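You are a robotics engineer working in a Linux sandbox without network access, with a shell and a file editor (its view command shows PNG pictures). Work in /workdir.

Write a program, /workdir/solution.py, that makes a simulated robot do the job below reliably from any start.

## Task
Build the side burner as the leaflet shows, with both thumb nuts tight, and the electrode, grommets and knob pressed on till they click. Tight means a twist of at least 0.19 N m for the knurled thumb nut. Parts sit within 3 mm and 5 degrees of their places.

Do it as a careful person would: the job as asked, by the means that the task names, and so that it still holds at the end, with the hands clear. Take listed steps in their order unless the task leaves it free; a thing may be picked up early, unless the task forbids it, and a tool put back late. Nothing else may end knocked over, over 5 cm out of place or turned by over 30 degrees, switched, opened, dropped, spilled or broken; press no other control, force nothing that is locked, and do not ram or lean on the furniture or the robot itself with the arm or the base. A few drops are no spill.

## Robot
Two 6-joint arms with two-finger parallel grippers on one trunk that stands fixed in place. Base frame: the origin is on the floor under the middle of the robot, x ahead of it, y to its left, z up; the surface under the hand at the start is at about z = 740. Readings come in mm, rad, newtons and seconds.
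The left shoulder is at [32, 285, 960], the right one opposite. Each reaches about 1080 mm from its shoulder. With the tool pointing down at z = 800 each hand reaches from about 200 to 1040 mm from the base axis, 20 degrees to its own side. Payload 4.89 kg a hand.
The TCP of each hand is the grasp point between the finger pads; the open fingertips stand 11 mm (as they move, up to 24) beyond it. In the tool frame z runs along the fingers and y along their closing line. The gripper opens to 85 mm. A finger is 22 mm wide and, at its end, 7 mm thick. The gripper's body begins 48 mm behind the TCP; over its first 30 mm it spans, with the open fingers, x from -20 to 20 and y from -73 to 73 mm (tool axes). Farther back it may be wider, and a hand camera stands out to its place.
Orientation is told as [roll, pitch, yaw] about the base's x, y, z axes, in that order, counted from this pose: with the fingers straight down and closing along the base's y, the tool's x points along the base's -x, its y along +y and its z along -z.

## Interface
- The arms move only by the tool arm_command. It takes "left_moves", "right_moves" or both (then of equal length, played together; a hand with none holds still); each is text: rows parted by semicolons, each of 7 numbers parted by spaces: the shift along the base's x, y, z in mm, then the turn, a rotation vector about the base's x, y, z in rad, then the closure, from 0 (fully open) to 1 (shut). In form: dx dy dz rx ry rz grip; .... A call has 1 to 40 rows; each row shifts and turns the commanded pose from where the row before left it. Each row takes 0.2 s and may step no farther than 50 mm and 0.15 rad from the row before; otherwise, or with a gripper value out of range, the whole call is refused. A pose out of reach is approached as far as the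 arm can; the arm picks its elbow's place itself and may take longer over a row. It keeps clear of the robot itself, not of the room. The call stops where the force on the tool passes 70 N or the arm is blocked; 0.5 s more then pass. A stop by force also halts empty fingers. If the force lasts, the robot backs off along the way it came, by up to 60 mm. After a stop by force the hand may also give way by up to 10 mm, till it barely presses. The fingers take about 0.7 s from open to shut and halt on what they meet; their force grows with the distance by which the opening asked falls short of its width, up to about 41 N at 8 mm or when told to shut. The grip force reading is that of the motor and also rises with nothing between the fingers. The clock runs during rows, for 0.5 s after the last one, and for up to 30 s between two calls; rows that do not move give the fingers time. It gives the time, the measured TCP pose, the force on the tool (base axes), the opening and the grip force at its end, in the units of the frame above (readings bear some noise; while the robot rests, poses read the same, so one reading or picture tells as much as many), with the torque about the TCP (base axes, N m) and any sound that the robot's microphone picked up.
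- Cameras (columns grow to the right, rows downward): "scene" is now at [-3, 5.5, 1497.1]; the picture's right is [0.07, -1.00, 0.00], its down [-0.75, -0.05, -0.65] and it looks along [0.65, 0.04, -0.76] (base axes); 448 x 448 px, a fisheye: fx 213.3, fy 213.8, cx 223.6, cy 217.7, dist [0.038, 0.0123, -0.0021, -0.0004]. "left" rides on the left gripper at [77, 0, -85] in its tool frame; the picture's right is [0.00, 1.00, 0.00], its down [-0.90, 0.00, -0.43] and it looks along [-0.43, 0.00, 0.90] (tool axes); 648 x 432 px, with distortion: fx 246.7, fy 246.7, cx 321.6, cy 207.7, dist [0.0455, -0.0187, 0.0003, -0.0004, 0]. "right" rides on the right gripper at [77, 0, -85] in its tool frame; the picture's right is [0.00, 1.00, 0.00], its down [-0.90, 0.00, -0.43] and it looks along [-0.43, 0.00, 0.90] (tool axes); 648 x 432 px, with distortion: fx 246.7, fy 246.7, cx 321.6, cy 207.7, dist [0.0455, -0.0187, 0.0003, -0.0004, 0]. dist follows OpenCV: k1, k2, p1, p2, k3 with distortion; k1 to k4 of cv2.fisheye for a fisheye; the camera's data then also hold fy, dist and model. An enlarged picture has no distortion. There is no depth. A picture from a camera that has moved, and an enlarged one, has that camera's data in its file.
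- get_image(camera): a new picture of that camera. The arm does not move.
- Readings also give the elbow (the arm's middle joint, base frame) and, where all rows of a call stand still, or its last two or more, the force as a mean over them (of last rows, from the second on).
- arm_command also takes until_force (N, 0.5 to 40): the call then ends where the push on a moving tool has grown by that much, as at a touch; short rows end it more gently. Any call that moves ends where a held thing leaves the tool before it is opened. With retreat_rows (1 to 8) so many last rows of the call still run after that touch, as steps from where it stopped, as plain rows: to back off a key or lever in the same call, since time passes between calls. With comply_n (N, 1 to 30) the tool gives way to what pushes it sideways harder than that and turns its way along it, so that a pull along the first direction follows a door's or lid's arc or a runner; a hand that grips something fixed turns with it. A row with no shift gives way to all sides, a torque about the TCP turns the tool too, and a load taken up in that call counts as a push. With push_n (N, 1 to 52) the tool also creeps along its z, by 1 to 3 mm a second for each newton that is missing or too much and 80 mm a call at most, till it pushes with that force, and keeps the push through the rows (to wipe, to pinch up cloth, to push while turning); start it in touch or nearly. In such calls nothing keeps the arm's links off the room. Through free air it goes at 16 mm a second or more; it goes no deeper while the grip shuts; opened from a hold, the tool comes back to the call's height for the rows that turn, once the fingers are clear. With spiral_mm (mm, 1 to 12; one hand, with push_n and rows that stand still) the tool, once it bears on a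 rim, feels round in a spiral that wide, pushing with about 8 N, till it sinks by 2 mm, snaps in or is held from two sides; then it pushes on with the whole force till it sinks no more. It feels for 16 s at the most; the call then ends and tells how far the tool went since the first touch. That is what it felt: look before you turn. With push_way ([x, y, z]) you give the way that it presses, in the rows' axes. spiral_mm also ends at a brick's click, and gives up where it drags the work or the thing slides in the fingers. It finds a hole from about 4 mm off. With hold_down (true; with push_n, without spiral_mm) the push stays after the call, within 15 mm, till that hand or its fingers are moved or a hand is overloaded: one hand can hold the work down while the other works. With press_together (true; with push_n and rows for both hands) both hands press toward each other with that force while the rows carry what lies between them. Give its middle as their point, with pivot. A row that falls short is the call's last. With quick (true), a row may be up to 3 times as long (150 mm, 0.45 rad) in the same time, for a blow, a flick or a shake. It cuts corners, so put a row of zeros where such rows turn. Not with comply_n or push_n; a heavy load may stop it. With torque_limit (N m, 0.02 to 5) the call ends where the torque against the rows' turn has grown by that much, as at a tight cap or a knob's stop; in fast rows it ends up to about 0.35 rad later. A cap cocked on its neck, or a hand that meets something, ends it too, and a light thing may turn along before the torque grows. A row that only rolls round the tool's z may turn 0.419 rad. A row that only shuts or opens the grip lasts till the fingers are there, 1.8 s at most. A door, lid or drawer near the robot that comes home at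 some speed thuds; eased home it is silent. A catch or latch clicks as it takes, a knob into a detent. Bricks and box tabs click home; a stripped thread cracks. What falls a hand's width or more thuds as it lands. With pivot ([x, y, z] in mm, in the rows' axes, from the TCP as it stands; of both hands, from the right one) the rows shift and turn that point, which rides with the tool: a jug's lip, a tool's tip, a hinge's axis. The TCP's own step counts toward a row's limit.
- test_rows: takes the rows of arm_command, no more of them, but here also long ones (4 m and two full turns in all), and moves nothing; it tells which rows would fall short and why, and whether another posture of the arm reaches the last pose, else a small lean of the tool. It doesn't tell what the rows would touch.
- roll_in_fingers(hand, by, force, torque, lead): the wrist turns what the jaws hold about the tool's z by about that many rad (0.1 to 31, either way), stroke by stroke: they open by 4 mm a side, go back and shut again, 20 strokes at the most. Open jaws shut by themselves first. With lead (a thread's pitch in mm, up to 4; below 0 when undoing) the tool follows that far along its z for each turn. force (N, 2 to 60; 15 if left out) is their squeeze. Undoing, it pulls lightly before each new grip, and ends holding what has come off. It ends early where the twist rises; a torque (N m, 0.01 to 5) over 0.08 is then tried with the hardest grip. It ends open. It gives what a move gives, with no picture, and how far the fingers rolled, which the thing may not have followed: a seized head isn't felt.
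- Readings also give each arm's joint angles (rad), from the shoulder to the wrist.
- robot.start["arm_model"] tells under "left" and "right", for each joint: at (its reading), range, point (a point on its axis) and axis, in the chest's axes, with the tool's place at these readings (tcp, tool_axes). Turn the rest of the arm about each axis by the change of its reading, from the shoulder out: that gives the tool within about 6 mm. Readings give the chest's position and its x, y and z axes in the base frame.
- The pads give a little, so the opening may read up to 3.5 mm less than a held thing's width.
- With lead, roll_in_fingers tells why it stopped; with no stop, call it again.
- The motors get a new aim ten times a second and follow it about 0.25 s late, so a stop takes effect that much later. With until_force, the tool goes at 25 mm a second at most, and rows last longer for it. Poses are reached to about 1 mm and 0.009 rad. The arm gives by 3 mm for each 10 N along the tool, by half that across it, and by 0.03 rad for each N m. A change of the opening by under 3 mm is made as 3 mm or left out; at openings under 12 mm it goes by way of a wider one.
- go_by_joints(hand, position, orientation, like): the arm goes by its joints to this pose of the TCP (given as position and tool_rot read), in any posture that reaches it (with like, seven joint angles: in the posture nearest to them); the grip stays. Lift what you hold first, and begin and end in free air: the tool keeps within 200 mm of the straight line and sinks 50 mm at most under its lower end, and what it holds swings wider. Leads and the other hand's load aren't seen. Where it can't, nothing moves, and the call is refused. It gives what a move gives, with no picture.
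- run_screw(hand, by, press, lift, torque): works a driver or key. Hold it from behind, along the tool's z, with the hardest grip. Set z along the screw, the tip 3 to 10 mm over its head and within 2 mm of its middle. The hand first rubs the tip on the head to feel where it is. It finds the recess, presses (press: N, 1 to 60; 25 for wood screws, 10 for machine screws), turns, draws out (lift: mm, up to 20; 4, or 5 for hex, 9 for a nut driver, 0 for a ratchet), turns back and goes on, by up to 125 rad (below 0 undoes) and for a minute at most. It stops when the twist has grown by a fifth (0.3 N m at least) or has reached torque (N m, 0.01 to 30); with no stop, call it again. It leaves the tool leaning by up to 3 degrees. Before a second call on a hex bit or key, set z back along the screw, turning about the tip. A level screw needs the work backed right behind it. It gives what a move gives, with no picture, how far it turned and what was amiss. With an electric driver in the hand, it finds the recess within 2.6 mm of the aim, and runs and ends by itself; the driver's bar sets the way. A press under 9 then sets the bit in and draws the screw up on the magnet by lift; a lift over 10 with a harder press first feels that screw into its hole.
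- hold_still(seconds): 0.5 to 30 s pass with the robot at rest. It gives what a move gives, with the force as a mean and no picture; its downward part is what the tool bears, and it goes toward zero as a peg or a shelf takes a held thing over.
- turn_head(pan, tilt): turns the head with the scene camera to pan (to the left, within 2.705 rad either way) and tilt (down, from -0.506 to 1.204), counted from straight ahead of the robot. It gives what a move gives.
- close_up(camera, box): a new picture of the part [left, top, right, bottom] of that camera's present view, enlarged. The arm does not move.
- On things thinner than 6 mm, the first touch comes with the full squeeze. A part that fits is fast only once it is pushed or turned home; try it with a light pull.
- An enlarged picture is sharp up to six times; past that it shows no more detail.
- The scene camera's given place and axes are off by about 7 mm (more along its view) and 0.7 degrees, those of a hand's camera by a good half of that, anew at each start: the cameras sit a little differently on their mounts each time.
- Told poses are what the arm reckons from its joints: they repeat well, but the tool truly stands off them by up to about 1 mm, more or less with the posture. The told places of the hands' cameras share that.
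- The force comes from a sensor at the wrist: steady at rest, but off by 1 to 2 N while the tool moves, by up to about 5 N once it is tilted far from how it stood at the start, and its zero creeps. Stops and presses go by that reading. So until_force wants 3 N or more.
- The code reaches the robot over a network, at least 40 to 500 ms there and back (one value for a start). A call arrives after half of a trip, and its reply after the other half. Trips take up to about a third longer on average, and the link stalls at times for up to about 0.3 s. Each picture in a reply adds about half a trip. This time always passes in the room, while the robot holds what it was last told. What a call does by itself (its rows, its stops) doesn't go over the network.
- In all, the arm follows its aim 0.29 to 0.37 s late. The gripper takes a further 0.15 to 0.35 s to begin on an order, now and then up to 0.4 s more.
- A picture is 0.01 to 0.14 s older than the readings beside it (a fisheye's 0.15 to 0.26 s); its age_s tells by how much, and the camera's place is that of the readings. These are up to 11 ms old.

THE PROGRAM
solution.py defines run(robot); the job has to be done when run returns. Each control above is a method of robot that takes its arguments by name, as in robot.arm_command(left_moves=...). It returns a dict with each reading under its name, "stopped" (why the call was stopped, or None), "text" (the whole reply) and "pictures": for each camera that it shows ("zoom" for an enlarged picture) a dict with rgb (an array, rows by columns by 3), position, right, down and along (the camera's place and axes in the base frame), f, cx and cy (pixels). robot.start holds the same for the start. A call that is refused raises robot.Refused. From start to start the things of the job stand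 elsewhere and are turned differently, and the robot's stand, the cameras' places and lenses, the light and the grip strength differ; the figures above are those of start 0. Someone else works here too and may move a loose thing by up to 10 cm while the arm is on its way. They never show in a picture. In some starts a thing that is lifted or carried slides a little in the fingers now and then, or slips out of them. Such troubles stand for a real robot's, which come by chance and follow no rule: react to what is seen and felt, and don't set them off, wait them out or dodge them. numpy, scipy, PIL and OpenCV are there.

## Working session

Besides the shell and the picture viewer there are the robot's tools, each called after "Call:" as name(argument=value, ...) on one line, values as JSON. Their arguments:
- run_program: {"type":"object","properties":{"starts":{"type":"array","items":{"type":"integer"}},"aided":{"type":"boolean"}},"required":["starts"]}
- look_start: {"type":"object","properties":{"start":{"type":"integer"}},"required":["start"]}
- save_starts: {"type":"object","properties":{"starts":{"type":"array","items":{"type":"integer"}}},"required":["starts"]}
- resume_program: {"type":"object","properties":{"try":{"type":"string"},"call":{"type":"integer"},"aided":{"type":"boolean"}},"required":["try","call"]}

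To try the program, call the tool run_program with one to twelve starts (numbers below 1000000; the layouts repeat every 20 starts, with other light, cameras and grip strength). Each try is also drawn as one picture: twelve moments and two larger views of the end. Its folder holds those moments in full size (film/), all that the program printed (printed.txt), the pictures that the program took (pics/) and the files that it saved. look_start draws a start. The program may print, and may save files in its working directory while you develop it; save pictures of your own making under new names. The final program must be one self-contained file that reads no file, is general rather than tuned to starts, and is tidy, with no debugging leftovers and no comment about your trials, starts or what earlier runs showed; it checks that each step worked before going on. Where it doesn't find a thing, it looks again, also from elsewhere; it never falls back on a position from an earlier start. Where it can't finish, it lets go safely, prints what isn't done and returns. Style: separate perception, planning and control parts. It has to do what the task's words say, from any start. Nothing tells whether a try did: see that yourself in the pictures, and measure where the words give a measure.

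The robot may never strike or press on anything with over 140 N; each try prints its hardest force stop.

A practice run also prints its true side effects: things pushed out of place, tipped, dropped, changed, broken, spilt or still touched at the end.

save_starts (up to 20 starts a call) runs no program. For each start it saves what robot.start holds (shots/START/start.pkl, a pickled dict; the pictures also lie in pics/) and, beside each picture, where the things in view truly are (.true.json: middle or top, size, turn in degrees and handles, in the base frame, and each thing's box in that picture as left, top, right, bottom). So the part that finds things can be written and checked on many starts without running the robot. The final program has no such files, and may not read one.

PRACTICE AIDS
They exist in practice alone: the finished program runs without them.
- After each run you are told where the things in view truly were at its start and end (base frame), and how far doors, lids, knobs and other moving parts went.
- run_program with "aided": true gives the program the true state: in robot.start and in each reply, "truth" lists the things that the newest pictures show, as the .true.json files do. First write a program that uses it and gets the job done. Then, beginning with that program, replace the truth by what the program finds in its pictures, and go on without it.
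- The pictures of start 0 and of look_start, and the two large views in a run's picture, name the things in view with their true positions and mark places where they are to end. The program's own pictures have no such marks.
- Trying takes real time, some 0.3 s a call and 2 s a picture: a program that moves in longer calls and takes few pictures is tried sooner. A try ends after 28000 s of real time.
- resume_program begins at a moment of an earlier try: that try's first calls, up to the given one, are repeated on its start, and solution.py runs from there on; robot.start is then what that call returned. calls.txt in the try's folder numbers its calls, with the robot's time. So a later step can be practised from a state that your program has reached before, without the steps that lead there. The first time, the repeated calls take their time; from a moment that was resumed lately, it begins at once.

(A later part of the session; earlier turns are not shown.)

View /workdir/runs/039_start4005/film.png

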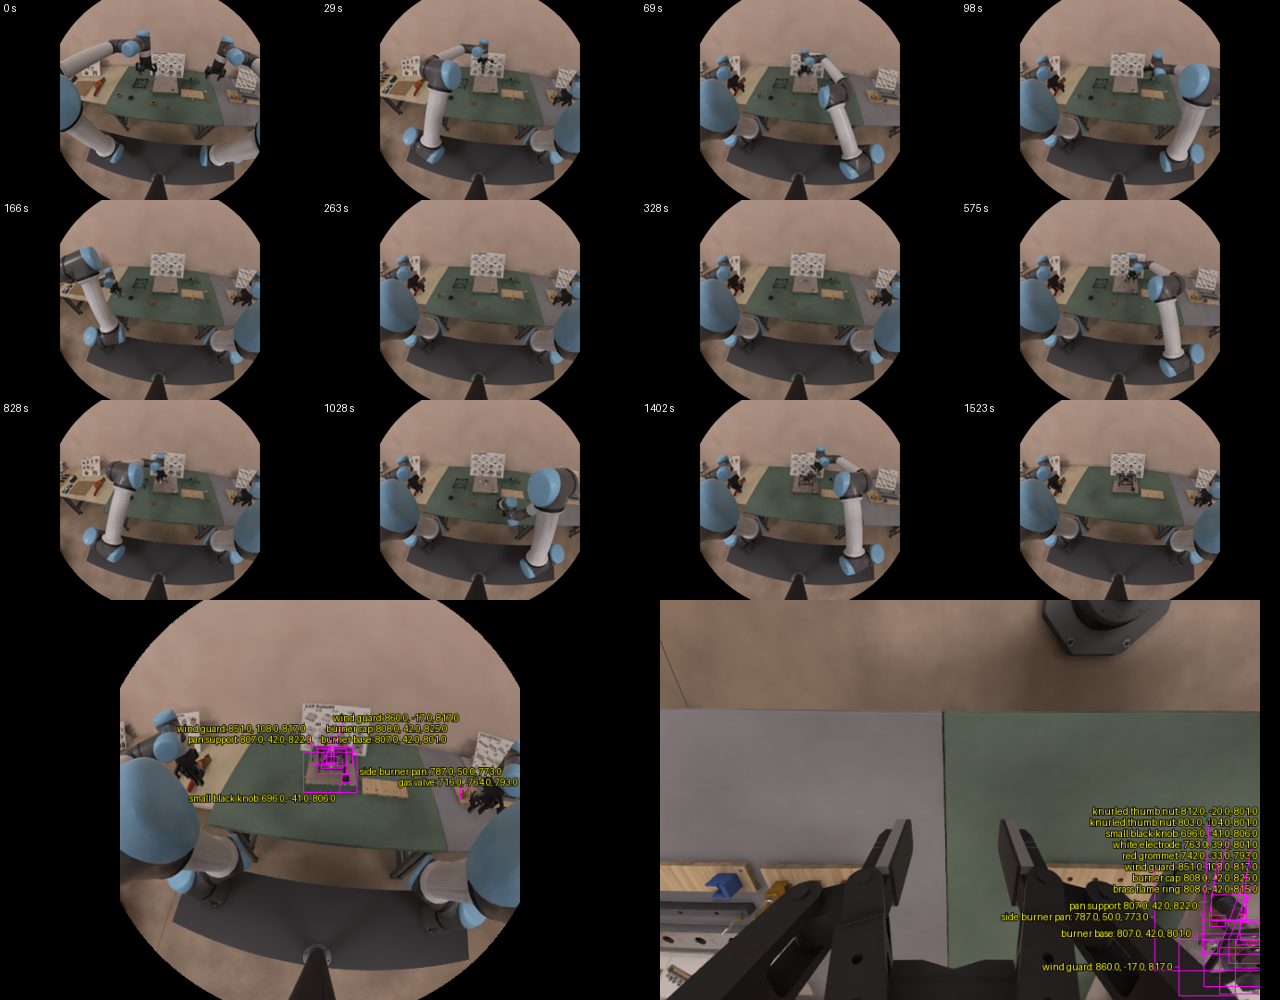

